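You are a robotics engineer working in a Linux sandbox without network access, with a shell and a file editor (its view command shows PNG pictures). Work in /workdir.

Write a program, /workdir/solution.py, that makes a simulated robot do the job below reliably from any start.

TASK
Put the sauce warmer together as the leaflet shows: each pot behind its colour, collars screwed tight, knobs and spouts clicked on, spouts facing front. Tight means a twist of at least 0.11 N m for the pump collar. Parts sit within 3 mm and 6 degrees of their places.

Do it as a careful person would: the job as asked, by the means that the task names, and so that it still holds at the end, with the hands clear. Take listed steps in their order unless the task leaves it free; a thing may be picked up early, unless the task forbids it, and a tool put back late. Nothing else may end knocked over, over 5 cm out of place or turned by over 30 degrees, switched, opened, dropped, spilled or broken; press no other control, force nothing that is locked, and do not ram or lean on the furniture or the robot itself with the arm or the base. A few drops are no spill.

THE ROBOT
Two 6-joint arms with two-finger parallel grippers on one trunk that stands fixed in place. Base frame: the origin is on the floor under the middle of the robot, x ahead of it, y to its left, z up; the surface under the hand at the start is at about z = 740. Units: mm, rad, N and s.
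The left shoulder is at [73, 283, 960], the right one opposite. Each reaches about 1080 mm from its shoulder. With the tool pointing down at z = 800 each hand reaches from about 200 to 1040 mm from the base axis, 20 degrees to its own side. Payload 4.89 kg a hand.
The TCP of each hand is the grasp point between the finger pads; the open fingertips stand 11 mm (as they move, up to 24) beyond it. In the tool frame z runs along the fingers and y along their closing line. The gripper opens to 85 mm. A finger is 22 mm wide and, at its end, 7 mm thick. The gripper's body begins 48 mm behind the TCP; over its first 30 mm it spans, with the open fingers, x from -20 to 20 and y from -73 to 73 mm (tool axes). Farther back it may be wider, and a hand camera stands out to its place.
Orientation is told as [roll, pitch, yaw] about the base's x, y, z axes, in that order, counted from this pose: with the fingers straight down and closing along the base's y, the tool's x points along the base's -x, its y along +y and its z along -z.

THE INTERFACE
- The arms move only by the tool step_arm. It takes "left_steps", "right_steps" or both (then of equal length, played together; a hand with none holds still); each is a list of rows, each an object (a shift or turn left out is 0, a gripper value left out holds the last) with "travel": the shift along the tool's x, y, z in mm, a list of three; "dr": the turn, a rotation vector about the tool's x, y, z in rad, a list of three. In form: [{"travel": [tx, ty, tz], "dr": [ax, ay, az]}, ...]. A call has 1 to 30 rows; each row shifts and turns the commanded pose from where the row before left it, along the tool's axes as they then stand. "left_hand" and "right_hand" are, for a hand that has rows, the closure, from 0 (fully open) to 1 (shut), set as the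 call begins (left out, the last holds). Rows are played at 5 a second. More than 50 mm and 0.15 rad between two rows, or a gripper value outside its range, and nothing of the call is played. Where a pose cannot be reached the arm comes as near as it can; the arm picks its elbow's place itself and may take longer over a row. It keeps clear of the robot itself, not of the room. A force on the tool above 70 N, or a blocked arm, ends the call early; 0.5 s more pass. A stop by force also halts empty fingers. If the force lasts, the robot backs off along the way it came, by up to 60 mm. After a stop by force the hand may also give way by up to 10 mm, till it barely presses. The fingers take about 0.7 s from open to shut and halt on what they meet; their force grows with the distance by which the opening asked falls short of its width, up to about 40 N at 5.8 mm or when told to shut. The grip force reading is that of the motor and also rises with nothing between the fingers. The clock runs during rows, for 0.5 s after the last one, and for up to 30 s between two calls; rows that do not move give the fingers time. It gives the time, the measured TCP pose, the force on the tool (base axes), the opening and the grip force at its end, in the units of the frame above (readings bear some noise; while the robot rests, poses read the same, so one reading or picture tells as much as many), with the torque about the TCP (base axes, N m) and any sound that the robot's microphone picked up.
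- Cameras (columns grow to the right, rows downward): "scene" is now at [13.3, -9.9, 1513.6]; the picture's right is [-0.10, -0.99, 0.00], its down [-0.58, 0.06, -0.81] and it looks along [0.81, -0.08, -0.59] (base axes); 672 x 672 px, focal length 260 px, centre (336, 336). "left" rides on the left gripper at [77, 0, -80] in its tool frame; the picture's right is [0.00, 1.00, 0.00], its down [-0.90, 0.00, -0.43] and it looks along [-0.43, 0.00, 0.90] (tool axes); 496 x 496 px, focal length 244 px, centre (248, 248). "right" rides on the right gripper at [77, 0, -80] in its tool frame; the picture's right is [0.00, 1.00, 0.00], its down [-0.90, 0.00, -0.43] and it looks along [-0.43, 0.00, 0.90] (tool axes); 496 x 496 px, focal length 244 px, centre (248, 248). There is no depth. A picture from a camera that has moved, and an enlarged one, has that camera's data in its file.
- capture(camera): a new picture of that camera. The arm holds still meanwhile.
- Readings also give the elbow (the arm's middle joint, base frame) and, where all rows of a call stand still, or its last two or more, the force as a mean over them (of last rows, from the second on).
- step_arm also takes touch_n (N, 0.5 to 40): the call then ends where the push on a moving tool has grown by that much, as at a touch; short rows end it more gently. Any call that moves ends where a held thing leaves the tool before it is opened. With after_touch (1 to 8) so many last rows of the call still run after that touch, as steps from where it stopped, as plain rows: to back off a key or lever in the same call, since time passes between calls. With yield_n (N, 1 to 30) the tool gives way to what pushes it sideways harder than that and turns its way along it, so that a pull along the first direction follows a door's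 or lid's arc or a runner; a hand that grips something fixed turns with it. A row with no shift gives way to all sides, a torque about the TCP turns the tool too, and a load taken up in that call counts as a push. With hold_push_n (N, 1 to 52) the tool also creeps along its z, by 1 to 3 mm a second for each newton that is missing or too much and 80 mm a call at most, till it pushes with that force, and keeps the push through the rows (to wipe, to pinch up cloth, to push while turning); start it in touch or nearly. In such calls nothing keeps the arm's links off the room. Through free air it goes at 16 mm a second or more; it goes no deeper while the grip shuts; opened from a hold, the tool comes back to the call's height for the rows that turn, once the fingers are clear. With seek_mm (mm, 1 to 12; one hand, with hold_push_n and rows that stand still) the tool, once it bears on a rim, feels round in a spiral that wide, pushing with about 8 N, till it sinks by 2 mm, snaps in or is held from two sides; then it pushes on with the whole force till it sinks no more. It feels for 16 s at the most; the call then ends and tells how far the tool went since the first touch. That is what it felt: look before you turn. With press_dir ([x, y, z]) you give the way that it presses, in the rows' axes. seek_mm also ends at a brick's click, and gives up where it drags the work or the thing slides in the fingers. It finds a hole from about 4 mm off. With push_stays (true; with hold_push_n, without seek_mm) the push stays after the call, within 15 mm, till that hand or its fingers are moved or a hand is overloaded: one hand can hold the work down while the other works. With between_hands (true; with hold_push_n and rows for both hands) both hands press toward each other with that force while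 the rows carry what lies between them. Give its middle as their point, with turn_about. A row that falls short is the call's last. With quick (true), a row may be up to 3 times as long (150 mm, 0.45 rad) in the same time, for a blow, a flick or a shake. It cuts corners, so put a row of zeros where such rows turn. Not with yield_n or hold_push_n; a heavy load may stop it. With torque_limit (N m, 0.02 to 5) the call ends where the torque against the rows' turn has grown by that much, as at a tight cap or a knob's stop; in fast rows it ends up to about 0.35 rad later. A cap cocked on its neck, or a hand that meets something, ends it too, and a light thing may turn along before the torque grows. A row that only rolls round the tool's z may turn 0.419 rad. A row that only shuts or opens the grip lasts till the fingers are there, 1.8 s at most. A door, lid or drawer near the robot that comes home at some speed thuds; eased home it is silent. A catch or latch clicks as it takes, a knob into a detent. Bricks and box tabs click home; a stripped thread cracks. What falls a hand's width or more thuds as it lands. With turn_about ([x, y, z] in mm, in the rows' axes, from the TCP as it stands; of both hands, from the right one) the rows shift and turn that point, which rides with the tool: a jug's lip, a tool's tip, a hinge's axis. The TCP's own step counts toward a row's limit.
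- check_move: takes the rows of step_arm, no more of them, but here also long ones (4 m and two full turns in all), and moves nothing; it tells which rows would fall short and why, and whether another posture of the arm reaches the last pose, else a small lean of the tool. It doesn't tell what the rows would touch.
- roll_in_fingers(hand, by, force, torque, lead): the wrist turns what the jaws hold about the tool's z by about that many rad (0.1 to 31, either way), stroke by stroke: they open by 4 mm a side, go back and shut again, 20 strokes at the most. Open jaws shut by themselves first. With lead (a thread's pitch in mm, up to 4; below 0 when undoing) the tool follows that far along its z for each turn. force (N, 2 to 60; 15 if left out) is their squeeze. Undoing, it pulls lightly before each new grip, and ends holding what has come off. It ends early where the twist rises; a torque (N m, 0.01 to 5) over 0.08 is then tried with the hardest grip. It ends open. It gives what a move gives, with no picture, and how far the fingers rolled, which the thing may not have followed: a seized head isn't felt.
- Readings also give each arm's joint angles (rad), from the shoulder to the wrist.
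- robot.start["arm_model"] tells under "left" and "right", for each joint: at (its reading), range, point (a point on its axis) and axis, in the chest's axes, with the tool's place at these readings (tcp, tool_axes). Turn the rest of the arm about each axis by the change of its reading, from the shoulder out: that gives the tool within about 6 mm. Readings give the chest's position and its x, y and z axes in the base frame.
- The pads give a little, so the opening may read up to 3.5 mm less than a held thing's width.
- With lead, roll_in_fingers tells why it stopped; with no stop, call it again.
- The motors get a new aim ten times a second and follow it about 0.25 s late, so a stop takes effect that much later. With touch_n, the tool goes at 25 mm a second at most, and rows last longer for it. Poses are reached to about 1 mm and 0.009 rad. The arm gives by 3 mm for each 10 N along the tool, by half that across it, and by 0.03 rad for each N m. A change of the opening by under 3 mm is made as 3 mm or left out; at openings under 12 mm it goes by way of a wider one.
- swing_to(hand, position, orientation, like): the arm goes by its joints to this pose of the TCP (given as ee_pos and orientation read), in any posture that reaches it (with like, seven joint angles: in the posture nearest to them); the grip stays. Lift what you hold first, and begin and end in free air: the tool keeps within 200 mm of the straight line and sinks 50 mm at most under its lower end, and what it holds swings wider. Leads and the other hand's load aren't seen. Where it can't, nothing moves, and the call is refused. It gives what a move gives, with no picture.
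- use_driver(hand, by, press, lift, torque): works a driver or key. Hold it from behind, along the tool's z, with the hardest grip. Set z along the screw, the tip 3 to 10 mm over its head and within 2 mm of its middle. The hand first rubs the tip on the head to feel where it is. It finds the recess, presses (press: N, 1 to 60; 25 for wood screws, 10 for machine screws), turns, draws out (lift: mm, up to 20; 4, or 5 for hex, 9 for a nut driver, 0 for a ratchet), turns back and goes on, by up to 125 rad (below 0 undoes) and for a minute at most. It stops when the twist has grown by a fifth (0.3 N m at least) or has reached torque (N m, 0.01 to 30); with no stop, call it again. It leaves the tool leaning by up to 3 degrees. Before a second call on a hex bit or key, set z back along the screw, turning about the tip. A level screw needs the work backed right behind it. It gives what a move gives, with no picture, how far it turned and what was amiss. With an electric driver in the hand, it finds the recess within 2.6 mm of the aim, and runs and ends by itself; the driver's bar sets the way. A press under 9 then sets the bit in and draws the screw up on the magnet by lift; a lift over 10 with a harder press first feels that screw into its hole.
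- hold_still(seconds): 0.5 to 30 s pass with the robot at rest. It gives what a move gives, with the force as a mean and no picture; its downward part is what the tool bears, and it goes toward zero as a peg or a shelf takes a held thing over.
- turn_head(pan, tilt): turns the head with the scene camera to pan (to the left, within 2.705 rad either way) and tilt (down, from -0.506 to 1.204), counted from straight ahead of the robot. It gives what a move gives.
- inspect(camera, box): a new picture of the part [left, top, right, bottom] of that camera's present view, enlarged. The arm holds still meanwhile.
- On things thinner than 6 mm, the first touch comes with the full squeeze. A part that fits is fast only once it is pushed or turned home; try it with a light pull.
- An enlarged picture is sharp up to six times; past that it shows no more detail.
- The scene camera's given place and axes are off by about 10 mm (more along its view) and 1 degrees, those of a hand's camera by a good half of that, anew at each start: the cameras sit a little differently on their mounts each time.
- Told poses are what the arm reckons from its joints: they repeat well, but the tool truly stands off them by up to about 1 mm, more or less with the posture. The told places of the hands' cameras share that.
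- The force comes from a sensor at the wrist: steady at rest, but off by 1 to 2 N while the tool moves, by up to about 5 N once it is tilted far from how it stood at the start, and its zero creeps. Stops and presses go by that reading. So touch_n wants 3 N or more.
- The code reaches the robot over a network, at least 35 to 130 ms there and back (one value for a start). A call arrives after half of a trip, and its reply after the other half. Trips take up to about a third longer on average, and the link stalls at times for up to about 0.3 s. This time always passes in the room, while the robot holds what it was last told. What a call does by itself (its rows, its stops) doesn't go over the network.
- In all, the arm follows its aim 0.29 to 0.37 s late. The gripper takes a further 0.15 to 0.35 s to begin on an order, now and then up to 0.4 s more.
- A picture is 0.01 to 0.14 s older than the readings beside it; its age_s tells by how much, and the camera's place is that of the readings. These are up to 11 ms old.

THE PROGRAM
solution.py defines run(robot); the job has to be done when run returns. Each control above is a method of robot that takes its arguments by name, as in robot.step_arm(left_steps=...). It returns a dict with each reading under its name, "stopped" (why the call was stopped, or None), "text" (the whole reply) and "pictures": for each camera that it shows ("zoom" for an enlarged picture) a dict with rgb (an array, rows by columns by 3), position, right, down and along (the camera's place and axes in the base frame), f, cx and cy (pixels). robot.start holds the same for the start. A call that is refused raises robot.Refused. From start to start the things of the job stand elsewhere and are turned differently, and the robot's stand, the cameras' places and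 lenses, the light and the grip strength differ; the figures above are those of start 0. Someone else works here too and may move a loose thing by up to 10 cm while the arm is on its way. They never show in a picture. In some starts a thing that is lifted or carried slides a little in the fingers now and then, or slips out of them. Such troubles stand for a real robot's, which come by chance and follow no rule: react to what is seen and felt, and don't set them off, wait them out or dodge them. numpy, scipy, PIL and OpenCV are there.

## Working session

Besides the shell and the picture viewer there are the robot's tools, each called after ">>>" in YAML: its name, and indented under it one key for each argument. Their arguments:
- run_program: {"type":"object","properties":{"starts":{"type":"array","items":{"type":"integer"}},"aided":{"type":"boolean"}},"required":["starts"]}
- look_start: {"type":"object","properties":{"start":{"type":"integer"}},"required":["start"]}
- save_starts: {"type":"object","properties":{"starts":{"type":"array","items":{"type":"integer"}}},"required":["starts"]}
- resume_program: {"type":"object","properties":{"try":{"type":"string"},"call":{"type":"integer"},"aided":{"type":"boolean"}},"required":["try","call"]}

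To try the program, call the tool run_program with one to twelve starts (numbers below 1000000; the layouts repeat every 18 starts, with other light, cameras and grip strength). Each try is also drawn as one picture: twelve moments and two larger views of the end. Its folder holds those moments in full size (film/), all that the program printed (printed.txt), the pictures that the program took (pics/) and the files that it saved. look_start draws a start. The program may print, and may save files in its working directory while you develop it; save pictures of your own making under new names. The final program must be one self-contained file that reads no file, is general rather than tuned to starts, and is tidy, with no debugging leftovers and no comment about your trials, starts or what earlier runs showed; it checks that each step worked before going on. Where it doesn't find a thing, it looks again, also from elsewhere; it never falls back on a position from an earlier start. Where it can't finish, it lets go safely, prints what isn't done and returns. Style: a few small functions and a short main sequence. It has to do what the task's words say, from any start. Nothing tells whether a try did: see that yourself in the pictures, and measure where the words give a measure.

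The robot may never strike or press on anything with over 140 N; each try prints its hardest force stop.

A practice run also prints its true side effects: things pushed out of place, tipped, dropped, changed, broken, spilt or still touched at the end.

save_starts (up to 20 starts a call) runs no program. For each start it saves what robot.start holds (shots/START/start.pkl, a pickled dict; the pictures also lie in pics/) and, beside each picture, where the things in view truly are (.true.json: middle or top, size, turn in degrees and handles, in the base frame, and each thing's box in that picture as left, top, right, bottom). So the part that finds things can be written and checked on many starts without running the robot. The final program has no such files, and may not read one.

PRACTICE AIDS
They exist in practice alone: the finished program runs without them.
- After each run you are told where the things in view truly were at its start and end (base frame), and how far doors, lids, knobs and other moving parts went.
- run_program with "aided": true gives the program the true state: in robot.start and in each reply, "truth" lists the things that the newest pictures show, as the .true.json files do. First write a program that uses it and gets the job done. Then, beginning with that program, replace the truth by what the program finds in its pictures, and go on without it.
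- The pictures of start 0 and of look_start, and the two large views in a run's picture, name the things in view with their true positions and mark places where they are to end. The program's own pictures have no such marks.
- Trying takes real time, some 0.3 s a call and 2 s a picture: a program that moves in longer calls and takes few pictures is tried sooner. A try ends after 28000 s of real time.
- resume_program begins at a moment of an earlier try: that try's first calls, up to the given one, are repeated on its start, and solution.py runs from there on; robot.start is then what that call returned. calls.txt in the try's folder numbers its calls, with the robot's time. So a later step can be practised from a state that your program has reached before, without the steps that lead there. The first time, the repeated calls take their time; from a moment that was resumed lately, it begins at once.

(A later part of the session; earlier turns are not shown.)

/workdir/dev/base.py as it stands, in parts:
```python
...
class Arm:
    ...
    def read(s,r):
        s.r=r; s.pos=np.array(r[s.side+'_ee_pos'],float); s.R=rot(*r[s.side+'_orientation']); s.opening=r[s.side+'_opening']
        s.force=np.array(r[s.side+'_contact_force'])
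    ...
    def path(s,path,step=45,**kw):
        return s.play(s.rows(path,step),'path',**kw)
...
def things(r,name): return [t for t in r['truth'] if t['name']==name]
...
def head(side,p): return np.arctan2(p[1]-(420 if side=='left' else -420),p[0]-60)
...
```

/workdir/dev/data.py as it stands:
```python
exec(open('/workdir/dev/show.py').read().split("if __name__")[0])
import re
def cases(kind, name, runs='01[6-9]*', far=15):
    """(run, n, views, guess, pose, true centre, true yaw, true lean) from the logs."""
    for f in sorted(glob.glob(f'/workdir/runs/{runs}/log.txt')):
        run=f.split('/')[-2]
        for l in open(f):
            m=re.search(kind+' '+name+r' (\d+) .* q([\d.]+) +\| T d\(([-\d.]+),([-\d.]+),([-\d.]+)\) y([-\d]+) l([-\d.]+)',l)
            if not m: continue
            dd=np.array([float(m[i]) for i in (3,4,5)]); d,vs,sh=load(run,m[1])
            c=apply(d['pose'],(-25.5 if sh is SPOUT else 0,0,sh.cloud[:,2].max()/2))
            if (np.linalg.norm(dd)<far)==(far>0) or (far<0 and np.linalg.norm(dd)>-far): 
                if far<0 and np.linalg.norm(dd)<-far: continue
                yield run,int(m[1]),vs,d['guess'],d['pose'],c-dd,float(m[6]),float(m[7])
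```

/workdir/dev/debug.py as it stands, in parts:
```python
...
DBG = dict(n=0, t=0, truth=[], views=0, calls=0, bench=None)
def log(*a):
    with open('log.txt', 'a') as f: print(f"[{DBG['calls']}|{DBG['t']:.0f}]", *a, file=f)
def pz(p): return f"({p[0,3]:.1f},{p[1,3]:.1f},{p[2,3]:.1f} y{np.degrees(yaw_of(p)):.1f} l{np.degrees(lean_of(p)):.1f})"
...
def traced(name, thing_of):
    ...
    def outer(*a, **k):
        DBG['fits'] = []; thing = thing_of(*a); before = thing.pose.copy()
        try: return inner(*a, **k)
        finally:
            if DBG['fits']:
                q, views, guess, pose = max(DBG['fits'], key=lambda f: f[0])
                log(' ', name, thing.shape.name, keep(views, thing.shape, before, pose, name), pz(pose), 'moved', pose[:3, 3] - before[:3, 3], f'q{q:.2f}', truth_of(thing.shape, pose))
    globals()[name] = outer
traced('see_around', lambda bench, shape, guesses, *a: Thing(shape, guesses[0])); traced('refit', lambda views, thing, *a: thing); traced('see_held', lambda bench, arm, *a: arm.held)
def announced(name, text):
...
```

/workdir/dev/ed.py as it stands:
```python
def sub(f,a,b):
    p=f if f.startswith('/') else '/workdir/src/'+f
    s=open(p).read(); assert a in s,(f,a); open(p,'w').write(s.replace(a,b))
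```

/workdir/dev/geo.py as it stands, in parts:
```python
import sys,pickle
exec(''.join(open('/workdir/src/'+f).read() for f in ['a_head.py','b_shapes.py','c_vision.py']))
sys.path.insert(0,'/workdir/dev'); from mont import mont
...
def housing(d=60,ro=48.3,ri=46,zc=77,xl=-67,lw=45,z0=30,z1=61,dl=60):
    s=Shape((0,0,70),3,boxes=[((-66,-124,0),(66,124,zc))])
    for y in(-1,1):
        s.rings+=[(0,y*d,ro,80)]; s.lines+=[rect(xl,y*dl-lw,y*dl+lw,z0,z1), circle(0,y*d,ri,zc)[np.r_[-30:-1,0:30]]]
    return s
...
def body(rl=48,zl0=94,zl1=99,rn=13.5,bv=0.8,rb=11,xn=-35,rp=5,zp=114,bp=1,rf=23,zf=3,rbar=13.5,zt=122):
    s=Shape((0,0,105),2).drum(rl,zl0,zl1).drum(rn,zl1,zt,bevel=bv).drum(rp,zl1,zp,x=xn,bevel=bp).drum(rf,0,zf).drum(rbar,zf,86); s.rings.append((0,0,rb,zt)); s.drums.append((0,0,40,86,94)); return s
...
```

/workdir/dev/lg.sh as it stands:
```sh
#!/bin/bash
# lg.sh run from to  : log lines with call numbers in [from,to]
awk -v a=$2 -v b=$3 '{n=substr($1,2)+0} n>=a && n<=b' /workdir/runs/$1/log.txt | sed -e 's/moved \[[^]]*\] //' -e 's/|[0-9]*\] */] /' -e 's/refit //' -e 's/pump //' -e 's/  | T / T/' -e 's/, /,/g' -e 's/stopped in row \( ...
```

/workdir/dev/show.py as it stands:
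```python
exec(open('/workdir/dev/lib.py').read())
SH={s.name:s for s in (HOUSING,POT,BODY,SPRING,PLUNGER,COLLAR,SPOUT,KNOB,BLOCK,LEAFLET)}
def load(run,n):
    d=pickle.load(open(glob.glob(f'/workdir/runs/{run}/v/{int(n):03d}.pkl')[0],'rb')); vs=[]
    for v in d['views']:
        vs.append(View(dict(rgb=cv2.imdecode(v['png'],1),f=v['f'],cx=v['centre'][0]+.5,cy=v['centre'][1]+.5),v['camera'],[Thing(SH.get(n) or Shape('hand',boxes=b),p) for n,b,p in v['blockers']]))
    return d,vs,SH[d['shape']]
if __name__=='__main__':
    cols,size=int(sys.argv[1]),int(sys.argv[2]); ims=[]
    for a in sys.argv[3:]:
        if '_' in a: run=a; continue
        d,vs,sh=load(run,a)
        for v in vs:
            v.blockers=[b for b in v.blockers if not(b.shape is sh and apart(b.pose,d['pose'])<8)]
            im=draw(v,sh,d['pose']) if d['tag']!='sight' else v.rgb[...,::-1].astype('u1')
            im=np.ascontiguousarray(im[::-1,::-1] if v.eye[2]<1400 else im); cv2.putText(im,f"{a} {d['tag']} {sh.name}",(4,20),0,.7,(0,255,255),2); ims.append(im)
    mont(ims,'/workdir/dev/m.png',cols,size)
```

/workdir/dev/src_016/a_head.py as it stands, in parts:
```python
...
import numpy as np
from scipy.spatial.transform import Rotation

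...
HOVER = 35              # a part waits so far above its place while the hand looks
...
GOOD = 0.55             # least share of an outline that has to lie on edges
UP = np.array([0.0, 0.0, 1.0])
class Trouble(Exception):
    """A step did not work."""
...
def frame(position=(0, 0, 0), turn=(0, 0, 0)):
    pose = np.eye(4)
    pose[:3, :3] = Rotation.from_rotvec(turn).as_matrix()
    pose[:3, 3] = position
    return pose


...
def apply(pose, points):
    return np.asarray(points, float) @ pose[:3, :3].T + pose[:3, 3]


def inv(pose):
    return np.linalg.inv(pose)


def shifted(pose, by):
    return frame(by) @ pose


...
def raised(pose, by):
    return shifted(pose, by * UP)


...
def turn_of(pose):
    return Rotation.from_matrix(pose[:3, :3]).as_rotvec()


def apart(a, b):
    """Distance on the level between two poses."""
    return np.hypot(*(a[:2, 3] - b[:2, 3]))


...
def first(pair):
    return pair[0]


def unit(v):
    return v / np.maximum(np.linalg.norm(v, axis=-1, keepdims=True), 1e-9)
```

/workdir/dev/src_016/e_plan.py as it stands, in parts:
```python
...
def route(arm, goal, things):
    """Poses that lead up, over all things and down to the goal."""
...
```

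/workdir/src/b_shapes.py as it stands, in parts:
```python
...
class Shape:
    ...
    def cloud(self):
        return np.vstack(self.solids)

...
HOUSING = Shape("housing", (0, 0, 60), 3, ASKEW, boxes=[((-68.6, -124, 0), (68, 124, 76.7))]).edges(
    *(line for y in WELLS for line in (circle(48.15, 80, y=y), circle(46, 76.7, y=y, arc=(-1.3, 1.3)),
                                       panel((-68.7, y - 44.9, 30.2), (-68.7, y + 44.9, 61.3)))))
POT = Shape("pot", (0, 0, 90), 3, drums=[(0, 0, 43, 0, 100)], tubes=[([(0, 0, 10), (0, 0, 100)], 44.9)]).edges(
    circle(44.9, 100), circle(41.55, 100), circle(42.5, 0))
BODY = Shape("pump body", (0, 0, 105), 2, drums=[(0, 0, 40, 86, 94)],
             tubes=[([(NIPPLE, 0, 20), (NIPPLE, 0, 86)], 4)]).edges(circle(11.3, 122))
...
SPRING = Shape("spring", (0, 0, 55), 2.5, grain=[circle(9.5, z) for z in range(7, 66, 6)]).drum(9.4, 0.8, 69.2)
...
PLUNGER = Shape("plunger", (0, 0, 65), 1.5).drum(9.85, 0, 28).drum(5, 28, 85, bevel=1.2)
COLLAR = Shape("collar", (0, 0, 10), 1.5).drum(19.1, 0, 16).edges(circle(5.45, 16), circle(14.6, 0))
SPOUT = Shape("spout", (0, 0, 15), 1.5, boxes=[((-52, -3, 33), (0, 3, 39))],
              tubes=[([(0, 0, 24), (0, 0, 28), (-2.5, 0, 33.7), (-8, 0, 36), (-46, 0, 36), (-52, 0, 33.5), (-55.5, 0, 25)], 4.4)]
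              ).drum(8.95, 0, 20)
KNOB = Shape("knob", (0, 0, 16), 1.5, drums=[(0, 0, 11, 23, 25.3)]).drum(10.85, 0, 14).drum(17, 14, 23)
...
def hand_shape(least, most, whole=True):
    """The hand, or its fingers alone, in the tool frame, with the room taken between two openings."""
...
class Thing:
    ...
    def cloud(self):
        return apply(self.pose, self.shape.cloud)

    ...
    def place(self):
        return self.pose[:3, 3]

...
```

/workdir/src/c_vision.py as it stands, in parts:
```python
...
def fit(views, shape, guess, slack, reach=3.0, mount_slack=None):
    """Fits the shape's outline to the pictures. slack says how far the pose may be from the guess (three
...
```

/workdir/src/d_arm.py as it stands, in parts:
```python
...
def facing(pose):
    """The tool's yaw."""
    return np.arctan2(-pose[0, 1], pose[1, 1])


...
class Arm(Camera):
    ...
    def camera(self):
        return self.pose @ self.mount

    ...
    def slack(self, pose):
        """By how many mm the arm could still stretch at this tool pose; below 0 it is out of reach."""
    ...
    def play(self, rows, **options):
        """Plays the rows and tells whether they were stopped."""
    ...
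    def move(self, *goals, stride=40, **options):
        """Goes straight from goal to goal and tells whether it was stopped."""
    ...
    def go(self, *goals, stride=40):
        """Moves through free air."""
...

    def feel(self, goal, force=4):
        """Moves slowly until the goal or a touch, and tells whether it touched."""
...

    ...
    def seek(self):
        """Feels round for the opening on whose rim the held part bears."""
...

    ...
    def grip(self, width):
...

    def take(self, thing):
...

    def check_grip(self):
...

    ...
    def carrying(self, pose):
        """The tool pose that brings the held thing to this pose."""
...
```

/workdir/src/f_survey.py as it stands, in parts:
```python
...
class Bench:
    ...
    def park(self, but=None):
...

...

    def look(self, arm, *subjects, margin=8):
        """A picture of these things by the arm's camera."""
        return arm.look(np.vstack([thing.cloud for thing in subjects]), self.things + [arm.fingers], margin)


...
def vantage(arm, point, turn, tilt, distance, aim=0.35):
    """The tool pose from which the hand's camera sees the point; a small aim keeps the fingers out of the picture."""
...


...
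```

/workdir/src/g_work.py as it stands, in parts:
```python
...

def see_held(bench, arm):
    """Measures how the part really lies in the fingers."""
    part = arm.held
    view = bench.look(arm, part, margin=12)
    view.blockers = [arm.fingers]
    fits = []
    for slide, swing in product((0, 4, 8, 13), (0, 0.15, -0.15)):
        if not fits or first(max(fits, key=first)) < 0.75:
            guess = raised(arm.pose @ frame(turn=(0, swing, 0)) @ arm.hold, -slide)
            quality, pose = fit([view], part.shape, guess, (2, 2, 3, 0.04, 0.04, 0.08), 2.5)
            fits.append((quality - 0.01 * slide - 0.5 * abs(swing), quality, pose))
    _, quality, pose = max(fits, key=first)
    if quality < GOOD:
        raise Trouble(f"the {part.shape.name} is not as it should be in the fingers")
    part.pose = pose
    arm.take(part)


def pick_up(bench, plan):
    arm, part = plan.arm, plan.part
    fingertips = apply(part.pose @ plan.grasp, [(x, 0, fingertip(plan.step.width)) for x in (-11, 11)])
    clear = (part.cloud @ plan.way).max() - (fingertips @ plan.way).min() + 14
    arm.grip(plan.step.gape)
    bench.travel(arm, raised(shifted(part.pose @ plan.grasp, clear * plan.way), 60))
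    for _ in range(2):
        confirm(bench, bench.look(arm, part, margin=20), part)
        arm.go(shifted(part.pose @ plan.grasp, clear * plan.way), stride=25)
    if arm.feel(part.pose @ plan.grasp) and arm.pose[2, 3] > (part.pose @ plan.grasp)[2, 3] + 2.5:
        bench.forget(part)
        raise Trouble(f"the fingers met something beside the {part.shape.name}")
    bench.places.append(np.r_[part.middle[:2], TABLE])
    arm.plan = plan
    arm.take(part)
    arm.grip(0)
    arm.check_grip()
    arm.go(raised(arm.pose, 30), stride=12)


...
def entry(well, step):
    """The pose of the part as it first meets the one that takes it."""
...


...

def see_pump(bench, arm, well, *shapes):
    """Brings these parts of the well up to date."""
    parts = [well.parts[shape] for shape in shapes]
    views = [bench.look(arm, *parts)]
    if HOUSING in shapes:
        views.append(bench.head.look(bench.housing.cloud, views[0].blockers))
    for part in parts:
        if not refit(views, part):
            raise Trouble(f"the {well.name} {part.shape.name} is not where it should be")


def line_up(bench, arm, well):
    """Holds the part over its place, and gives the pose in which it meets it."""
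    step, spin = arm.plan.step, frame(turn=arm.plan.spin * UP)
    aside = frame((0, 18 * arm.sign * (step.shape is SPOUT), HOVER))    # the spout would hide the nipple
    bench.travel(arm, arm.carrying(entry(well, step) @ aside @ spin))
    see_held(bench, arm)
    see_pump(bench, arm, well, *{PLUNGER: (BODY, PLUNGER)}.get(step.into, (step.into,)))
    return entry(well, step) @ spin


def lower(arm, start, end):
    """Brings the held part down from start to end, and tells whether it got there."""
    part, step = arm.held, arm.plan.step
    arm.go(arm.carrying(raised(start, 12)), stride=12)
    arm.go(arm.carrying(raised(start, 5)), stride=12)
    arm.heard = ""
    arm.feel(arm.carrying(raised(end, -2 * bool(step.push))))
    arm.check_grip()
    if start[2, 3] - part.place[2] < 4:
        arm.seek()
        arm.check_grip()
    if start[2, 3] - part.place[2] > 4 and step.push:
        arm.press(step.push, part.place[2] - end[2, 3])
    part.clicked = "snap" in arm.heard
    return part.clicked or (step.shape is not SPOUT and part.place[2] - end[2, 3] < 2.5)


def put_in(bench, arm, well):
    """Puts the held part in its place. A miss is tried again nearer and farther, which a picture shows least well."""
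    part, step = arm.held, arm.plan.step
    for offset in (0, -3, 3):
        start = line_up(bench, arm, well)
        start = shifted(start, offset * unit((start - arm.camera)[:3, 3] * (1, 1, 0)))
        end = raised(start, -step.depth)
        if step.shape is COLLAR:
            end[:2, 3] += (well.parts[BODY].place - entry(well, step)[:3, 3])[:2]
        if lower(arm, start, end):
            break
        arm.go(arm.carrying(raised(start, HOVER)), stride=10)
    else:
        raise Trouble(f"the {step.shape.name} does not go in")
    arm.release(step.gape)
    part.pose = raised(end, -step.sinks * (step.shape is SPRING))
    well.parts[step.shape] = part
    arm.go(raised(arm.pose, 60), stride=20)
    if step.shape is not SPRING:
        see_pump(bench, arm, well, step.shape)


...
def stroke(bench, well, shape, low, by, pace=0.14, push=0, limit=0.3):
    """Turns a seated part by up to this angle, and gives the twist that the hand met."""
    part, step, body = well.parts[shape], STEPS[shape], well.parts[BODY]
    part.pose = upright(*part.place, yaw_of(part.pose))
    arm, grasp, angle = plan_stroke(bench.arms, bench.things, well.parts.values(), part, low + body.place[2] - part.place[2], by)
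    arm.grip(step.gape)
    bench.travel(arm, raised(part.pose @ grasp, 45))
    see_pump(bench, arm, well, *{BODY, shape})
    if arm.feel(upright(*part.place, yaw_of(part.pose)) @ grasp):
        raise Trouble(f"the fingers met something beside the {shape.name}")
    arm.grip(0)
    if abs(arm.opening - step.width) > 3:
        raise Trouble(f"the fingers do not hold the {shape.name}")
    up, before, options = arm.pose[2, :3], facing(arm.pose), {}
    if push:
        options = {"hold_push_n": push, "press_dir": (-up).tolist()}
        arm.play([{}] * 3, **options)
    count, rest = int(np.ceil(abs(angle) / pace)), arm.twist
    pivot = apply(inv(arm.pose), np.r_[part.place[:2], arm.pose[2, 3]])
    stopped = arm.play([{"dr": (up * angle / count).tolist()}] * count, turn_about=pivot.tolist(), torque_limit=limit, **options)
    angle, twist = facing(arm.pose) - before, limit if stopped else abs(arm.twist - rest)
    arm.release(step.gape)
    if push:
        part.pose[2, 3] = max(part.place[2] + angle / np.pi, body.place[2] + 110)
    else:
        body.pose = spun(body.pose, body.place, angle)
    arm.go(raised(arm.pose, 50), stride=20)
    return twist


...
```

```bash
cd /workdir; cat > dev/t9.py <<'EOF'
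exec(open('/workdir/dev/data.py').read())
rng=np.random.default_rng(0)
def held(view,shape,tool,hold,prior,pen,reach,slides,swings,good):
    fits=[]; pad=apply(inv(hold),(0,0,15))
    for slide,swing in product(slides,swings):
        if not fits or max(f[1] for f in fits)<good:
            guess=raised(tool@frame((0,0,15))@frame(turn=(0,swing,0))@frame((0,0,-15))@hold,-slide)
            q,pose=fit([view],shape,guess,prior,reach)
            d=apply(pose,pad)-apply(tool@hold,pad)
            fits.append((q-pen[0]*np.hypot(*d[:2])-pen[1]*abs(d[2])-pen[2]*np.linalg.norm(turn_of(inv(tool@hold)@pose)[:2]),q,pose))
    return max(fits,key=first)[1:]
V={'old':((2,2,3,.04,.04,.08),(0,.01,.5),2.5,(0,4,8,13),(0,.15,-.15),.75),
   'A':((.5,.5,3,.06,.06,.08),(.03,.004,.2),2.5,(0,3,6,10),(0,.08,-.08,.16,-.16),.85),
   'B':((.3,.3,3,.06,.06,.08),(.03,.004,.2),2,(0,3,6,10),(0,.08,-.08,.16,-.16),1.1)}
names=sys.argv[1].split(','); 
for name in names:
  C=[c for c in cases('see_held',name,far=1.8) if c[7]<=1][:7]; R={k:[] for k in V}; t0=time.time()
  for run,n,vs,g,p,c,y,l in C:
    v=vs[0]; tool=v.blockers[0].pose; sh=SH[name]
    for k in range(3):
        sw,sl=(0,0) if k==0 else (rng.uniform(-.15,.15),rng.uniform(0,7))
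        hold=frame((0,0,15))@frame(turn=(0,sw,0))@frame((0,0,-15))@inv(tool)@shifted(p,(*rng.normal(0,.6,2),sl))
        for key,a in V.items():
            q,pose=held(v,sh,tool,hold,*a); R[key].append(np.hypot(*(pose[:2,3]-p[:2,3])))
  for key in V: print(name,key,np.round(np.sort(R[key])[::-1][:12],1),f'{time.time()-t0:.0f}s')
EOF
(python3 dev/t9.py spring > dev/o1.txt &  python3 dev/t9.py plunger,spout,knob,collar > dev/o2.txt; wait); cat dev/o1.txt dev/o2.txt
```

```text
spring old [7.8 5.7 5.5 4.6 2.6 0.9 0.7 0.7 0.4 0.3 0.3 0.2] 113s
spring A [3.4 2.3 1.1 1.1 0.9 0.7 0.7 0.5 0.5 0.4 0.3 0.2] 113s
spring B [5.7 3.8 1.1 0.8 0.7 0.6 0.6 0.5 0.4 0.4 0.3 0.3] 113s
plunger old [5.2 4.6 3.5 2.3 1.5 1.5 1.4 0.4 0.4 0.2 0.2 0.2] 12s
plunger A [4.1 3.9 2.8 2.3 2.2 2.1 2.  1.8 1.8 1.7 1.7 1.7] 12s
plunger B [4.4 4.1 2.4 2.3 2.1 2.1 2.1 2.1 1.9 1.8 1.8 1.8] 12s
spout old [2.9 2.4 2.4 2.3 2.1 2.  1.9 1.2 1.1 0.7 0.4 0.4] 8s
spout A [3.8 3.3 2.8 2.  1.9 1.5 0.9 0.5 0.4 0.3 0.3 0.2] 8s
spout B [5.4 3.8 3.4 2.9 2.4 2.1 2.  1.9 1.5 1.4 0.9 0.7] 8s
knob old [0.4 0.3 0.2 0.2 0.2 0.2 0.2 0.1 0.1 0.1 0.1 0. ] 9s
knob A [1.7 0.9 0.7 0.5 0.5 0.4 0.4 0.4 0.4 0.3 0.3 0.3] 9s
knob B [1.8 1.3 1.2 0.8 0.7 0.6 0.5 0.5 0.4 0.4 0.3 0.3] 9s
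collar old [0.8 0.5 0.4 0.4 0.3 0.2 0.2 0.2 0.2 0.2 0.2 0.2] 9s
collar A [1.4 1.2 1.1 1.  0.7 0.7 0.7 0.5 0.5 0.4 0.4 0.4] 9s
collar B [1.8 1.7 1.5 1.3 1.2 1.1 1.  0.7 0.7 0.5 0.5 0.5] 9s
```

```bash
cd /workdir; cat > dev/e1.py <<'EOF'
import sys; sys.path.insert(0,'dev')
from ed import sub
A,B,C,D,E,F,G='a_head.py','b_shapes.py','c_vision.py','d_arm.py','e_plan.py','f_survey.py','g_work.py'
sub(A,'from scipy.spatial.transform','from scipy.spatial.distance import cdist\nfrom scipy.spatial.transform')
sub(F,'''    def look(self, arm, *subjects, margin=8):
        """A picture of these things by the arm's camera."""
        return arm.look(np.vstack([thing.cloud for thing in subjects]), self.things + [arm.fingers], margin)
''','''    def flank(self, arm):
        """Brings the other hand's camera to where it sees this arm's load from the side, and gives that arm."""
        other, hand = self.arms[arm.sign > 0], hand_shape(0, 60).cloud[::5]

        def merit(pose):
            gap = cdist(apply(pose, hand), apply(arm.pose, hand)).min()
            return min(0, other.slack(pose), gap - 60) + abs(np.sin(facing(pose) - facing(arm.pose)))

        poses = [vantage(other, arm.held.middle, arm.sign * turn, 0.55, 340) for turn in np.arange(-0.3, 1.4, 0.2)]
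        other.move(*route(other, max(poses, key=merit), self.things))
        return other

    def look(self, camera, *subjects, margin=8):
        """A picture of these things."""
        blockers = [thing for thing in self.things if thing not in subjects[:len(subjects) == 1]]
        return camera.look(np.vstack([thing.cloud for thing in subjects]), blockers + [arm.fingers for arm in self.arms], margin)
''')
s=open('src/'+G).read(); a=s.index('def see_held'); b=s.index('def pick_up')
s=s[:a]+'''def fit_held(views, arm):
    """The quality and pose of the best fit to the held part, which may have slid or swung between the pads."""
    fits = []
    for slide, swing in product((0, 4, 8, 13), (0, 0.12, -0.12, 0.25, -0.25)):
        if len(views) > 1 or not fits:
            guess = raised(arm.pose @ frame((-15 * swing, 0, 0), (0, swing, 0)) @ arm.hold, -slide)
            fits.append(fit(views, arm.held.shape, guess, (2, 2, 3, 0.04, 0.04, 0.08), 2.5))
    return max(fits, key=lambda hit: first(hit) - 0.004 * np.linalg.norm(hit[1][:3, 3] - arm.held.place))


def see_held(bench, arm, doubt=False):
    """Measures how the part lies in the fingers; in doubt the other hand looks too. Gives the cameras used."""
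    part, cameras = arm.held, [arm]
    views = [bench.look(arm, part, margin=12)]
    quality, pose = fit_held(views, arm)
    if doubt or quality < 0.75 or apart(pose, part.pose) > 2:
        cameras.append(bench.flank(arm))
        quality, pose = fit_held(views + [bench.look(cameras[1], part, margin=15)], arm)
    if quality < GOOD:
        raise Trouble(f"the {part.shape.name} is not as it should be in the fingers")
    part.pose = pose
    arm.take(part)
    return cameras


'''+s[b:]
open('src/'+G,'w').write(s)
sub(G,'''def see_pump(bench, arm, well, *shapes):
    """Brings these parts of the well up to date."""
    parts = [well.parts[shape] for shape in shapes]
    views = [bench.look(arm, *parts)]
    if HOUSING in shapes:
        views.append(bench.head.look(bench.housing.cloud, views[0].blockers))
''','''def see_pump(bench, cameras, well, *shapes):
    """Brings these parts of the well up to date."""
    parts = [well.parts[shape] for shape in shapes]
    views = [bench.look(camera, *parts) for camera in cameras + [bench.head] * (HOUSING in shapes)]
''')
sub(G,'def line_up(bench, arm, well):','def line_up(bench, arm, well, doubt):')
sub(G,'''    see_held(bench, arm)
    see_pump(bench, arm, well, *{PLUNGER''','''    cameras = see_held(bench, arm, doubt)
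    see_pump(bench, cameras, well, *{PLUNGER''')
sub(G,'see_pump(bench, arm, well, step.shape)','see_pump(bench, [arm], well, step.shape)')
sub(G,'see_pump(bench, arm, well, *{BODY, shape})','see_pump(bench, [arm], well, *{BODY, shape})')
sub(G,'''    for offset in (0, -3, 3):
        start = line_up(bench, arm, well)
''','''    for misses, offset in enumerate((0, 0, -2, 2)):
        start = line_up(bench, arm, well, doubt=misses > 0)
''')
sub(G,'''    if start[2, 3] - part.place[2] < 4:
        arm.seek()''','''    if start[2, 3] - part.place[2] < 4 and step.shape in (SPOUT, KNOB):
        arm.seek()''')
sub(F,'''        blockers = [thing for thing in self.things if thing not in subjects[:len(subjects) == 1]]
        return camera.look(np.vstack([thing.cloud for thing in subjects]), blockers + [arm.fingers for arm in self.arms], margin)
''','''        blockers = [thing for thing in self.things if (thing,) != subjects] + [arm.fingers for arm in self.arms]
        return camera.look(np.vstack([thing.cloud for thing in subjects]), blockers, margin)
''')
D='/workdir/dev/debug.py'
sub(D,"traced('see_held', lambda bench, arm, *a: arm.held)","traced('fit_held', lambda views, arm, *a: arm.held)")
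sub(D,'''        try: return inner(*a, **k)
        finally:
            if DBG['fits']:
                q, views, guess, pose = max(DBG['fits'], key=lambda f: f[0])
''','''        r = None
        try: r = inner(*a, **k); return r
        finally:
            if DBG['fits']:
                q, views, guess, pose = max(DBG['fits'], key=lambda f: f[0])
                if name == 'fit_held' and r: q, pose = r
                if name == 'refit' and r: pose = thing.pose
''')
sub(D,"log(' ', name, thing.shape.name, keep","log(' ', name.replace('fit_held', 'see_held' + '2' * (len(views) > 1)), thing.shape.name, keep")
EOF
python3 dev/e1.py
cat > dev/x_offset.py <<'EOF'
_line_up = line_up
def line_up(bench, arm, well, doubt):
    p = _line_up(bench, arm, well, doubt); key = (arm.plan.step.shape.name, well.name)
    if key in DBG.setdefault('off', set()): return p
    DBG['off'].add(key)
    if arm.plan.step.shape in (SPRING, PLUNGER, SPOUT):
        # pivot the part in the fingers: bear on the lid and drag it along the tool's x
        o = np.r_[unit(arm.pose[:2, 0]) * np.random.default_rng().choice([-1, 1]), 0]; body = well.parts[BODY]
        spot = p.copy(); spot[:3, 3] = apply(body.pose, (-12, 32 * arm.sign, 99)); log('  PIVOT', o)
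        arm.go(arm.carrying(raised(spot, 50)), arm.carrying(raised(spot, 6))); arm.feel(arm.carrying(raised(spot, -3)))
        arm.play([{"travel": (1.0 * o @ arm.pose[:3, :3]).tolist()}] * 6, hold_push_n=9, press_dir=(-arm.pose[2, :3]).tolist())
        arm.go(raised(arm.pose, 55), stride=10)
    return _line_up(bench, arm, well, arm.plan.step.shape in (POT, BODY, COLLAR, KNOB))
EOF
cat > dev/x_drop.py <<'EOF'
import os
RNG = np.random.default_rng(); DBG['most'] = 14; DBG['dropped'] = set()
DROP = (SPRING, PLUNGER, COLLAR, SPOUT, KNOB)
_line_up = line_up
def line_up(bench, arm, well, doubt):
    shape = arm.plan.step.shape
    if shape in DROP and shape not in DBG['dropped'] and (well.name == 'right' or RNG.random() < 0.5):
        DBG['dropped'].add(shape)
        way = route(arm, arm.carrying(raised(entry(well, arm.plan.step), HOVER) @ frame(turn=arm.plan.spin * UP)), bench.things)
        k = int(RNG.integers(0, 5)); bench.park(but=arm)
        arm.go(*(way[:k + 1] if k else [raised(arm.pose, RNG.uniform(0, 60))]))
        log('  DROP', shape.name, pz(arm.held.pose)); w = arm.opening
        arm.move(arm.pose @ frame((RNG.uniform(-25, 25), RNG.uniform(-25, 25), 0), (0, RNG.uniform(-.15, .15), 0)), stride=8, **{arm.name + '_hand': float(1 - (w + 8) / 85)})
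        arm.grip(0); arm.check_grip()
    return _line_up(bench, arm, well, doubt)
EOF
dev/build.sh dev/x_offset.py
```

```text
1500 solution.py
```

>>> run_program:
  starts: [6,7,8,10]
  aided: true

```text
start 6: the program ran to its end; ended at 1338 s after 679 calls; force stops 0; side effects: none; picture: runs/018_start6/film.png
truly, at the start (base frame, mm): sauce warmer housing middle [864.0, -17.0, 780.0], turned -85.0 degrees; brown sauce pot middle [842.0, -227.0, 790.0], turned -93.0 degrees; pump body middle [940.0, 358.0, 801.0], turned 127.0 degrees; pump spring middle [651.0, 147.0, 775.0], turned -103.0 degrees; plunger middle [765.0, 273.0, 786.0], turned -92.0 degrees; orange sauce pot middle [878.0, 201.0, 790.0], turned -113.0 degrees; pump body middle [932.0, -358.0, 801.0], turned 86.0 degrees; pump spring middle [755.0, 108.0, 775.0], turned 106.0 degrees; plunger middle [749.0, -245.0, 786.0], turned -88.0 degrees; pump collar middle [675.0, 51.0, 748.0], turned 106.0 degrees; spout middle [741.0, 326.0, 785.0], turned -92.0 degrees; pump knob middle [674.0, 201.0, 753.0], turned -115.0 degrees; pump collar middle [724.0, -36.0, 748.0], turned 23.0 degrees; spout middle [725.0, -298.0, 785.0], turned -88.0 degrees; pump knob middle [682.0, -133.0, 753.0], turned -115.0 degrees; draining block middle [765.0, 273.0, 768.0], turned -92.0 degrees
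truly, at the end (base frame, mm): sauce warmer housing middle [864.0, -17.0, 780.0], turned -85.0 degrees; brown sauce pot middle [858.0, 44.0, 802.0], turned -113.0 degrees; pump body middle [858.0, 45.0, 819.0], turned -85.0 degrees; pump spring middle [870.0, -75.0, 797.0], turned -115.0 degrees; plunger middle [858.0, 45.0, 874.0], turned -115.0 degrees; orange sauce pot middle [869.0, -75.0, 802.0], turned -139.0 degrees; pump body middle [869.0, -75.0, 819.0], turned -85.0 degrees; pump spring middle [858.0, 44.0, 797.0], turned 104.0 degrees; plunger middle [869.0, -74.0, 874.0], turned -71.0 degrees; pump collar middle [858.0, 45.0, 876.0], turned 111.0 degrees; spout middle [798.0, 39.0, 878.0], turned -85.0 degrees; pump knob middle [869.0, -74.0, 918.0], turned -141.0 degrees; pump collar middle [869.0, -75.0, 876.0], turned 12.0 degrees; spout middle [810.0, -80.0, 878.0], turned -85.0 degrees; pump knob middle [858.0, 45.0, 918.0], turned -94.0 degrees

start 7: the program ran to its end; ended at 1286 s after 631 calls; force stops 0; side effects: none; picture: runs/018_start7/film.png
truly, at the start (base frame, mm): sauce warmer housing middle [819.0, 52.0, 780.0], turned -92.0 degrees; brown sauce pot middle [934.0, -207.0, 790.0], turned -94.0 degrees; pump body middle [677.0, 450.0, 801.0], turned 178.0 degrees; pump spring middle [663.0, 325.0, 775.0], turned -98.0 degrees; plunger middle [778.0, 310.0, 786.0], turned -82.0 degrees; orange sauce pot middle [903.0, 293.0, 790.0], turned -91.0 degrees; pump body middle [879.0, -402.0, 801.0], turned -124.0 degrees; pump spring middle [870.0, -125.0, 775.0], turned -68.0 degrees; plunger middle [777.0, -240.0, 786.0], turned -78.0 degrees; pump collar middle [683.0, 183.0, 748.0], turned 124.0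 degrees; spout middle [746.0, 358.0, 785.0], turned -82.0 degrees; pump knob middle [690.0, 274.0, 753.0], turned -69.0 degrees; pump collar middle [692.0, 27.0, 748.0], turned -18.0 degrees; spout middle [762.0, -296.0, 785.0], turned -78.0 degrees; pump knob middle [670.0, -141.0, 753.0], turned 179.0 degrees; draining block middle [777.0, -240.0, 768.0], turned -78.0 degrees
truly, at the end (base frame, mm): sauce warmer housing middle [819.0, 52.0, 780.0], turned -92.0 degrees; brown sauce pot middle [821.0, 111.0, 802.0], turned -85.0 degrees; pump body middle [822.0, 110.0, 819.0], turned -94.0 degrees; pump spring middle [821.0, 111.0, 797.0], turned -85.0 degrees; plunger middle [822.0, 110.0, 874.0], turned -99.0 degrees; orange sauce pot middle [817.0, -9.0, 802.0], turned -109.0 degrees; pump body middle [817.0, -9.0, 819.0], turned -94.0 degrees; pump spring middle [817.0, -8.0, 797.0], turned -121.0 degrees; plunger middle [817.0, -10.0, 874.0], turned -55.0 degrees; pump collar middle [822.0, 110.0, 876.0], turned 118.0 degrees; spout middle [762.0, 113.0, 878.0], turned -91.0 degrees; pump knob middle [822.0, 110.0, 918.0], turned -72.0 degrees; pump collar middle [817.0, -9.0, 876.0], turned -22.0 degrees; spout middle [758.0, -6.0, 878.0], turned -92.0 degrees; pump knob middle [817.0, -10.0, 918.0], turned 176.0 degrees
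the spout is not where it was.

start 8: the program ran to its end; ended at 1118 s after 567 calls; force stops 0; side effects: none; picture: runs/018_start8/film.png
truly, at the start (base frame, mm): sauce warmer housing middle [814.0, 127.0, 780.0], turned -87.0 degrees; brown sauce pot middle [862.0, -122.0, 790.0], turned -92.0 degrees; pump body middle [920.0, 474.0, 801.0], turned -9.0 degrees; pump spring middle [925.0, 179.0, 775.0], turned 7.0 degrees; plunger middle [785.0, 354.0, 786.0], turned -98.0 degrees; orange sauce pot middle [891.0, 344.0, 790.0], turned -99.0 degrees; pump body middle [793.0, -277.0, 801.0], turned -179.0 degrees; pump spring middle [709.0, 0.0, 775.0], turned 72.0 degrees; plunger middle [698.0, -127.0, 786.0], turned -108.0 degrees; pump collar middle [661.0, 190.0, 748.0], turned -110.0 degrees; spout middle [766.0, 409.0, 785.0], turned -98.0 degrees; pump knob middle [718.0, 304.0, 753.0], turned 90.0 degrees; pump collar middle [694.0, 82.0, 748.0], turned -100.0 degrees; spout middle [658.0, -169.0, 785.0], turned -108.0 degrees; pump knob middle [630.0, 80.0, 753.0], turned 60.0 degrees; draining block middle [785.0, 354.0, 768.0], turned -98.0 degrees
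truly, at the end (base frame, mm): sauce warmer housing middle [814.0, 127.0, 780.0], turned -87.0 degrees; brown sauce pot middle [811.0, 187.0, 802.0], turned -74.0 degrees; pump body middle [812.0, 187.0, 819.0], turned -84.0 degrees; pump spring middle [818.0, 66.0, 797.0], turned -25.0 degrees; plunger middle [820.0, 66.0, 874.0], turned -115.0 degrees; orange sauce pot middle [818.0, 66.0, 802.0], turned -113.0 degrees; pump body middle [819.0, 66.0, 819.0], turned -85.0 degrees; pump spring middle [812.0, 189.0, 797.0], turned 70.0 degrees; pump collar middle [819.0, 66.0, 876.0], turned -104.0 degrees; spout middle [759.0, 62.0, 878.0], turned -87.0 degrees; pump knob middle [812.0, 188.0, 918.0], turned 92.0 degrees; pump collar middle [812.0, 188.0, 876.0], turned -109.0 degrees; spout middle [752.0, 182.0, 878.0], turned -86.0 degrees; pump knob middle [820.0, 66.0, 918.0], turned 64.0 degrees

start 10: the program ran to its end; ended at 1459 s after 717 calls; force stops 0; side effects: none; picture: runs/018_start10/film.png
truly, at the start (base frame, mm): sauce warmer housing middle [875.0, 20.0, 780.0], turned -92.0 degrees; brown sauce pot middle [908.0, -197.0, 790.0], turned -93.0 degrees; pump body middle [888.0, 481.0, 801.0], turned -75.0 degrees; pump spring middle [1053.0, 304.0, 775.0], turned -63.0 degrees; plunger middle [794.0, 326.0, 786.0], turned -80.0 degrees; orange sauce pot middle [907.0, 276.0, 790.0], turned -87.0 degrees; pump body middle [977.0, -421.0, 801.0], turned 4.0 degrees; pump spring middle [954.0, -295.0, 775.0], turned 34.0 degrees; plunger middle [777.0, -233.0, 786.0], turned -75.0 degrees; pump collar middle [720.0, 83.0, 748.0], turned -68.0 degrees; spout middle [759.0, 373.0, 785.0], turned -80.0 degrees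; pump knob middle [686.0, 215.0, 753.0], turned 2.0 degrees; pump collar middle [737.0, -16.0, 748.0], turned -122.0 degrees; spout middle [765.0, -290.0, 785.0], turned -75.0 degrees; pump knob middle [676.0, -85.0, 753.0], turned -98.0 degrees; draining block middle [794.0, 326.0, 768.0], turned -80.0 degrees
truly, at the end (base frame, mm): sauce warmer housing middle [875.0, 20.0, 780.0], turned -92.0 degrees; brown sauce pot middle [877.0, 80.0, 802.0], turned -99.0 degrees; pump body middle [877.0, 79.0, 819.0], turned -91.0 degrees; pump spring middle [878.0, 79.0, 797.0], turned -59.0 degrees; plunger middle [878.0, 79.0, 874.0], turned -107.0 degrees; orange sauce pot middle [873.0, -41.0, 802.0], turned -103.0 degrees; pump body middle [874.0, -41.0, 819.0], turned -88.0 degrees; plunger middle [874.0, -40.0, 874.0], turned -58.0 degrees; pump collar middle [877.0, 79.0, 876.0], turned -70.0 degrees; spout middle [818.0, 81.0, 878.0], turned -92.0 degrees; pump knob middle [878.0, 79.0, 918.0], turned 0.0 degrees; pump collar middle [874.0, -41.0, 876.0], turned -121.0 degrees; spout middle [814.0, -41.0, 878.0], turned -93.0 degrees; pump knob middle [874.0, -40.0, 918.0], turned -101.0 degrees
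there is no clear way for the arm.
the plunger is not as it should be in the fingers.
```

```bash
cd /workdir; for s in 6 7 8 10; do echo == $s; grep -h 'see_held2\|TROUBLE\|seek=\|PIVOT' runs/018_start$s/log.txt | sed -e 's/|[0-9]*\] */] /' -e 's/moved \[ */m[/' -e 's/([^)]* y[^ ]* \(l[0-9.]*\))/\1/' -e 's/see_held2 //' -e 's/  */ /g' -e 's/ | T d/ /' -e 's/\] .*PIVOT.*/] PIV/' -e 's/hold=8.*touch:/seek/' -e 's/;.*//' -e 's/pump //'| cut -c1-90 | awk '{printf "%s%s", $0, ($2=="PIV"?" ":"\n")}' ; done
```

```text
== 6
[49] pot 15 l0.9 m[0.81 2.99 0.57] q0.90 (-0.1,0.7,1.0) y-15 l1
[57] pot 18 l0.3 m[-0.69 -0.49 0.26] q0.94 (0.5,0.5,0.7) y-15 l0
[81] pot 24 l1.4 m[-0.3 2.23 0.87] q0.84 (0.3,0.4,0.2) y-47 l1
[89] pot 27 l0.1 m[0.63 -0.05 -0.2 ] q0.96 (0.5,0.4,-0.0) y-47 l0
[118] body 37 l0.0 m[0.04 0.38 0.47] q0.85 (1.3,-0.1,0.5) y65 l0
[160] body 52 l0.5 m[-0.03 -0.17 0.09] q0.85 (-0.1,-0.2,0.7) y-40 l1
[206] PIV [231] PIV [239] spring 74 l5.5 m[-6.93 -2.47 -0.26] q0.79 (0.3,0.8,0.1) y-37 l5
[260] plunger 79 l0.5 m[0.54 -0.25 -0.21] q0.78 (0.5,0.8,0.4) y-24 l0
[262] PIV [271] plunger 82 l3.1 m[-2.96 1.43 0.27] q0.71 (1.0,0.5,-0.5) y-24 l3
[294] plunger 88 l0.6 m[-0.32 -0.51 0.73] q0.70 (0.4,-0.2,0.5) y20 l0
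[296] PIV [305] plunger 91 l2.0 m[-2.16 -0.88 -0.09] q0.75 (-0.5,0.4,1.7) y20 l2
[331] collar 100 l0.6 m[0.06 -0.02 -0.01] q0.76 (0.4,0.9,-0.7) y-159 l0
[458] collar 134 l0.6 m[0.09 -0.01 -0.01] q0.96 (-0.4,0.8,0.5) y103 l0
[580] PIV [608] PIV [639] knob 180 l0.2 m[-0.2 0.06 0.12] q0.86 (1.4,1.0,-0.2) y-4 l0
[666] knob 190 l0.1 m[-0.63 -0.22 0.63] q0.83 (-0.3,0.8,0.2) y-50 l0
== 7
[68] pot 26 l0.2 m[0.24 -0.03 0.25] q0.90 (-0.2,-0.2,0.7) y8 l0
[96] pot 34 l0.1 m[0.69 0.17 -0.43] q0.85 (-0.2,-1.0,0.9) y-17 l0
[125] body 44 l0.5 m[0.02 -0.2 -0.13] q0.85 (-0.5,-0.3,0.9) y-2 l1
[157] body 56 l0.7 m[0.48 -0.71 0.87] q0.62 (-0.0,0.6,1.0) y-5 l0
[193] PIV [218] PIV [226] spring 75 l4.9 m[-5.43 -1.9 1.04] q0.79 (0.9,-0.6,0.1) y-12 l5
[247] plunger 80 l0.2 m[-0.07 -0.41 -12.9 ] q0.75 (-0.4,-1.3,1.5) y-7 l0
[249] PIV [258] plunger 83 l3.0 m[3.36 -0.94 -0.41] q0.85 (-0.4,-1.0,1.4) y-6 l3
[281] PIV [289] plunger 91 l4.2 m[-4.41 -2.52 0.61] q0.71 (-0.3,0.4,0.1) y37 l4
[316] collar 100 l0.4 m[-0.58 0.2 0.67] q0.85 (-0.1,-0.4,1.0) y-149 l0
[408] collar 126 l0.4 m[-0.53 0.35 0.52] q0.88 (-0.6,-0.9,0.8) y70 l1
[497] PIV [508] . l 3 seek [-1.6, 0.7, -1.0]
[516] !!! TROUBLE the spout is not where it was
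[560] PIV [591] knob 184 l0.3 m[-0.06 0.01 0.06] q0.93 (0.3,-1.4,-0.1) y18 l0
[618] knob 194 l0.3 m[-0.06 -0.01 0.04] q0.77 (-0.4,0.2,-0.2) y-94 l0
== 8
[56] pot 18 l0.5 m[-0.13 0.15 -0.62] q0.89 (-0.1,-0.9,-0.3) y16 l0
[84] pot 26 l0.1 m[-0.49 -0.09 -0.96] q0.84 (-0.5,0.1,-0.7) y-22 l0
[113] body 36 l0.3 m[0.01 0.56 -0.1 ] q0.82 (-0.0,-0.4,0.0) y3 l0
[155] body 51 l0.5 m[-0.92 -0.56 -0.13] q0.61 (-0.2,-1.5,0.1) y1 l0
[190] PIV [214] PIV [222] spring 70 l5.5 m[-5.29 2.72 -3.41] q0.72 (0.0,-0.1,-3.7) y43 l4
[242] PIV [268] PIV [299] collar 92 l0.3 m[-0. -0. -0.03] q0.80 (-0.6,-1.3,-0.2) y-22 l0
[381] collar 114 l0.4 m[0.01 -0.01 -0.06] q0.93 (-0.1,-0.3,-0.6) y-16 l0
[469] PIV [495] PIV [506] . l 3 seek [0.3, -0.3, -0.3]
[527] knob 154 l0.2 m[0.07 -0.03 -0.09] q0.93 (0.0,-0.6,-0.6) y-178 l0
[554] knob 164 l0.3 m[-0. -0. -0.02] q0.91 (0.2,-0.1,-0.7) y153 l0
== 10
[49] pot 15 l1.9 m[-1.53 1.54 0.75] q0.60 (-0.6,0.9,-1.6) y-4 l2
[57] pot 18 l0.3 m[0.12 0.13 -0.02] q0.56 (-1.2,1.7,-1.7) y-4 l0
[86] pot 26 l1.0 m[-0.95 1.57 -0.27] q0.66 (-1.2,0.2,0.4) y-13 l0
[115] body 36 l0.6 m[-1. 0.43 -0.06] q0.69 (-0.3,0.2,0.5) y0 l0
[155] !!! TROUBLE there is no clear way for the arm
[207] PIV [215] spring 77 l2.9 m[-3.57 0.67 1.05] q0.69 (0.6,-0.6,-0.6) y26 l3
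[235] PIV [243] spring 84 l1.0 m[-1.74 -0.55 0.41] q0.64 (0.4,-0.0,-1.2) y136 l3
[264] plunger 89 l0.1 m[-1.06 0.33 1.18] q0.64 (-1.2,-0.3,2.2) y-17 l1
[266] PIV [275] plunger 92 l0.3 m[-0.17 0.27 0.53] q0.63 (-1.6,-0.5,2.7) y-17 l1
[298] plunger 98 l0.9 m[0.36 -0.36 -0.76] q0.50 (-0.2,-0.2,-1.4) y28 l1
[298] !!! TROUBLE the plunger is not as it should be in the fingers
[317] plunger 109 l1.2 m[0.38 -0.38 -1.03] q0.57 (-0.7,1.6,-1.2) y28 l1
[319] PIV [328] plunger 112 l0.8 m[0.93 0.47 0.3 ] q0.56 (-0.3,1.2,-1.0) y28 l1
[354] collar 121 l0.1 m[-0.1 0.12 0.08] q0.77 (-1.1,-0.9,0.9) y20 l0
[481] collar 155 l0.1 m[0.72 0.35 -0.55] q0.77 (-0.3,0.9,-1.7) y-34 l0
[615] PIV [626] . l 3 seek [-2.4, 1.8, -0.2]
[644] PIV [655] . r 3 seek [-4.3, -2.2, -0.2]
[677] knob 205 l0.2 m[-0.11 0.02 0.11] q0.65 (0.1,-0.7,1.3) y90 l0
[704] knob 215 l0.4 m[0.1 0.03 -0.05] q0.72 (-0.6,0.9,-1.6) y-11 l0
```

```bash
cd /workdir; dev/lg.sh 018_start10 143 156 150 | grep -v TRUTH; grep -h 'calib' runs/018_start10/log.txt; grep -h -A2 'see_held2' runs/018_start10/log.txt | grep refit | sed 's/.*refit \([a-z ]*\) [0-9].* q\([0-9.]*\).*T d/\1 \2 /' | cut -c1-40 | paste - - - ; dev/lg.sh 018_start7 512 558 150 | grep -v 'TRUTH review \(sauce\|brown\|orange\|pump\|plun\)\| \. [lr] '
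```

```text
[143] . r 18 [968.9,-434.2,960.2] F [0.3,-2.1,-0.9] M 0.13 w 42.0 
[144] body 46 (976.4,-419.0,738.8 y91.7 l0.1) q0.85 Td(-0.5,2.0,-1.2) y94 l0
[145] . r 4 [968.5,-433.2,899.1] F [0.1,-2.1,-0.5] M 0.12 w 42.0 
[146] body 47 (976.3,-419.2,738.8 y91.4 l0.1) q0.84 Td(-0.7,1.8,-1.2) y94 l0
[147] . r 2 [968.7,-433.3,899.7] F [-0.1,-2.0,-0.3] M 0.11 w 42.0 
[148] . r 13 touch=4 [969.5,-433.8,865.2] F [0.3,-2.0,-0.8] M 0.16 w 42.0 
[149] . r 1 hand=1.0 [969.4,-433.8,865.3] F [-0.6,-1.9,-0.6] M 0.13 w 27.9 
[150] . r 4 [969.4,-433.6,895.0] F [-0.1,-1.8,-3.7] M 0.07 w 27.9 
[151] . r 19 [860.9,-32.2,1014.4] F [-1.6,-0.8,-2.4] M 0.17 w 27.9 
[152] see_held body 48 (876.0,-40.2,887.9 y-2.2 l0.6) q0.85 Td(0.5,0.4,-1.1) y1 l1
[153] pot 49 (873.7,-38.4,751.3 y-17.6 l0.0) q0.99 Td(-0.3,0.6,-0.7) y-12 l0
[154] . r 6 [859.8,-29.2,1012.9] F [-1.8,0.2,-1.9] M 0.1 w 27.9 
[155] see_held body 50 (873.8,-38.4,886.3 y-2.1 l0.2) q0.86 Td(-0.1,0.8,-0.7) y1 l0
[155] !!! TROUBLE there is no clear way for the arm
[155] > back_off 
[156] . r 5 [859.5,-29.5,1052.4] F [-2.0,0.3,-1.8] M 0.08 w 27.9 
[13|27] calib 1 (875.0,19.6,741.1 y-2.1 l0.0) q0.98  | T d(-0.0,-0.4,-0.5) y-2 l0
[22|50] calib 2 (874.5,20.7,739.2 y-1.9 l0.0) q0.98  | T d(-0.5,0.7,-2.5) y-2 l0
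[24|56] calib 3 (874.5,20.7,739.2 y-1.9 l0.0) q0.98  | T d(-0.5,0.7,-2.5) y-2 l0
housing 0.88 (-0.1,0.7,-2.7) y-2 l0	housing 0.82 (-0.1,0.7,-2.8) y-2 l0	housing 0.79 (0.6,0.6,-3.2) y-2 l0
pot 0.77 (-0.2,-0.2,0.5) y-4 l0	pump body 0.65 (-0.4,0.2,0.9) y-2 l0	pump body 0.64 (0.8,-0.6,0.6) y-2 l0
pump body 0.61 (0.1,-0.7,0.8) y-2 l0	pump body 0.61 (0.7,-1.3,1.0) y-2 l0	pump body 0.60 (0.5,-0.3,1.7) y-2 l0
pump body 0.61 (0.4,-0.0,1.7) y-2 l0	pump body 0.65 (-1.5,-0.4,0.3) y-2 l0	plunger 0.81 (-1.1,-0.3,1.6) y-17 l0
pump body 0.65 (-0.5,0.5,-1.4) y-1 l0	plunger 0.85 (-0.0,0.8,1.9) y28 l0	pump body 0.61 (0.4,0.1,1.1) y-1 l0
plunger 0.83 (-1.2,0.4,1.2) y-17 l0	pump body 0.67 (-0.8,0.7,-1.4) y2 l0	plunger 0.75 (-1.1,0.5,2.1) y32 l0
[513] spout 152 (787.7,111.9,857.8 y-0.5 l0.1) q0.87 Td(0.2,-0.9,-0.7) y-1 l0
[513] > install spout right
[513] > pick_up left cost 0.4 tilt 0.00 world 0.00 w9 at [-0.  0. 25.] yaw 0.14 spin 0.00 (787.6,259.3,764.0 y7.9 l0.0)
[516] spout 153 (783.2,257.7,764.0 y5.0 l0.0) q0.21 Td(-4.2,142.5,-94.5) y-1 l0
[516] !!! TROUBLE the spout is not where it was
[516] > back_off 
[520] TRUTH review body [821.0,110.0,819.0] [758.0,880.0] y -94.0 l 0
[520] TRUTH review spring [820.0,110.0,797.0] [762.0,832.0] y -85.0 l 0
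[520] TRUTH review body [818.0,-9.0,819.0] [758.0,880.0] y -93.0 l 0
[520] TRUTH review spring [818.0,-8.0,797.0] [762.0,832.0] y -120.0 l 0
[520] TRUTH review collar [821.0,110.0,876.0] [868.0,884.0] y 118.0 l 0
[520] TRUTH review spout [762.0,113.0,878.0] [857.0,899.0] y -91.0 l 0
[520] TRUTH review knob [690.0,274.0,753.0] [740.0,766.0] y -69.0 l 0
[520] TRUTH review collar [818.0,-9.0,876.0] [868.0,884.0] y -21.0 l 0
[520] TRUTH review spout [762.0,-296.0,785.0] [764.0,806.0] y -78.0 l 0
[520] TRUTH review knob [670.0,-141.0,753.0] [740.0,766.0] y 179.0 l 0
[520] > review 
[521] housing 154 (819.4,52.0,740.5 y-2.3 l0.3) q0.99 Td(0.2,0.1,-1.2) y-2 l0
[522] draining block 155 (778.9,309.8,740.0 y7.9 l0.0) q1.00 
[523] draining block 156 (776.4,-240.4,740.0 y11.5 l0.1) q0.80 
[524] knob 157 (670.3,-140.5,740.0 y-0.1 l0.1) q0.98 Td(0.3,0.5,-0.4) y-91 l0
[525] knob 158 (690.6,273.8,740.0 y0.2 l0.1) q0.95 Td(0.6,-0.2,-0.4) y21 l0
[525] > take_stock 
[527] > hunt 
[527] spot_fallen spout 159 19s 0.43(891.3,137.2,826.7 y-87.7 l48.7) 0.40(882.4,153.9,825.9 y56.2 l70.7) 0.39(886.4,182.1,843.0 y105.4 l74.2) Td(113.3
[531] see_around spout 160 (896.5,128.0,818.4 y-91.2 l45.3) q0.34 Td(121.5,41.3,-46.7) y-1 l0
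[535] see_around spout 161 (886.4,183.7,846.6 y108.3 l83.5) q0.17 Td(129.7,42.2,-45.3) y-1 l0
[539] see_around spout 162 (785.8,257.8,764.4 y-108.3 l23.7) q0.24 Td(24.3,171.3,-95.5) y-1 l0
[548] sights [163,164,165,166,167,168,169,170]
[548] gather spout (786.9,-291.4,764.1 y11.9 l0.1) [0.45,0.25]
[548] > install spout right
[548] > pick_up right cost 0.3 tilt 0.00 world -0.00 w9 at [-0.  0. 25.] yaw 0.21 spin 0.00 (786.9,-291.4,764.1 y11.9 l0.1)
[551] spout 171 (787.1,-291.1,764.2 y11.6 l0.1) q0.91 Td(0.2,-0.2,-1.3) y12 l0
[553] spout 172 (787.0,-290.9,764.3 y11.7 l0.1) q0.91 Td(0.1,-0.1,-1.2) y12 l0
```

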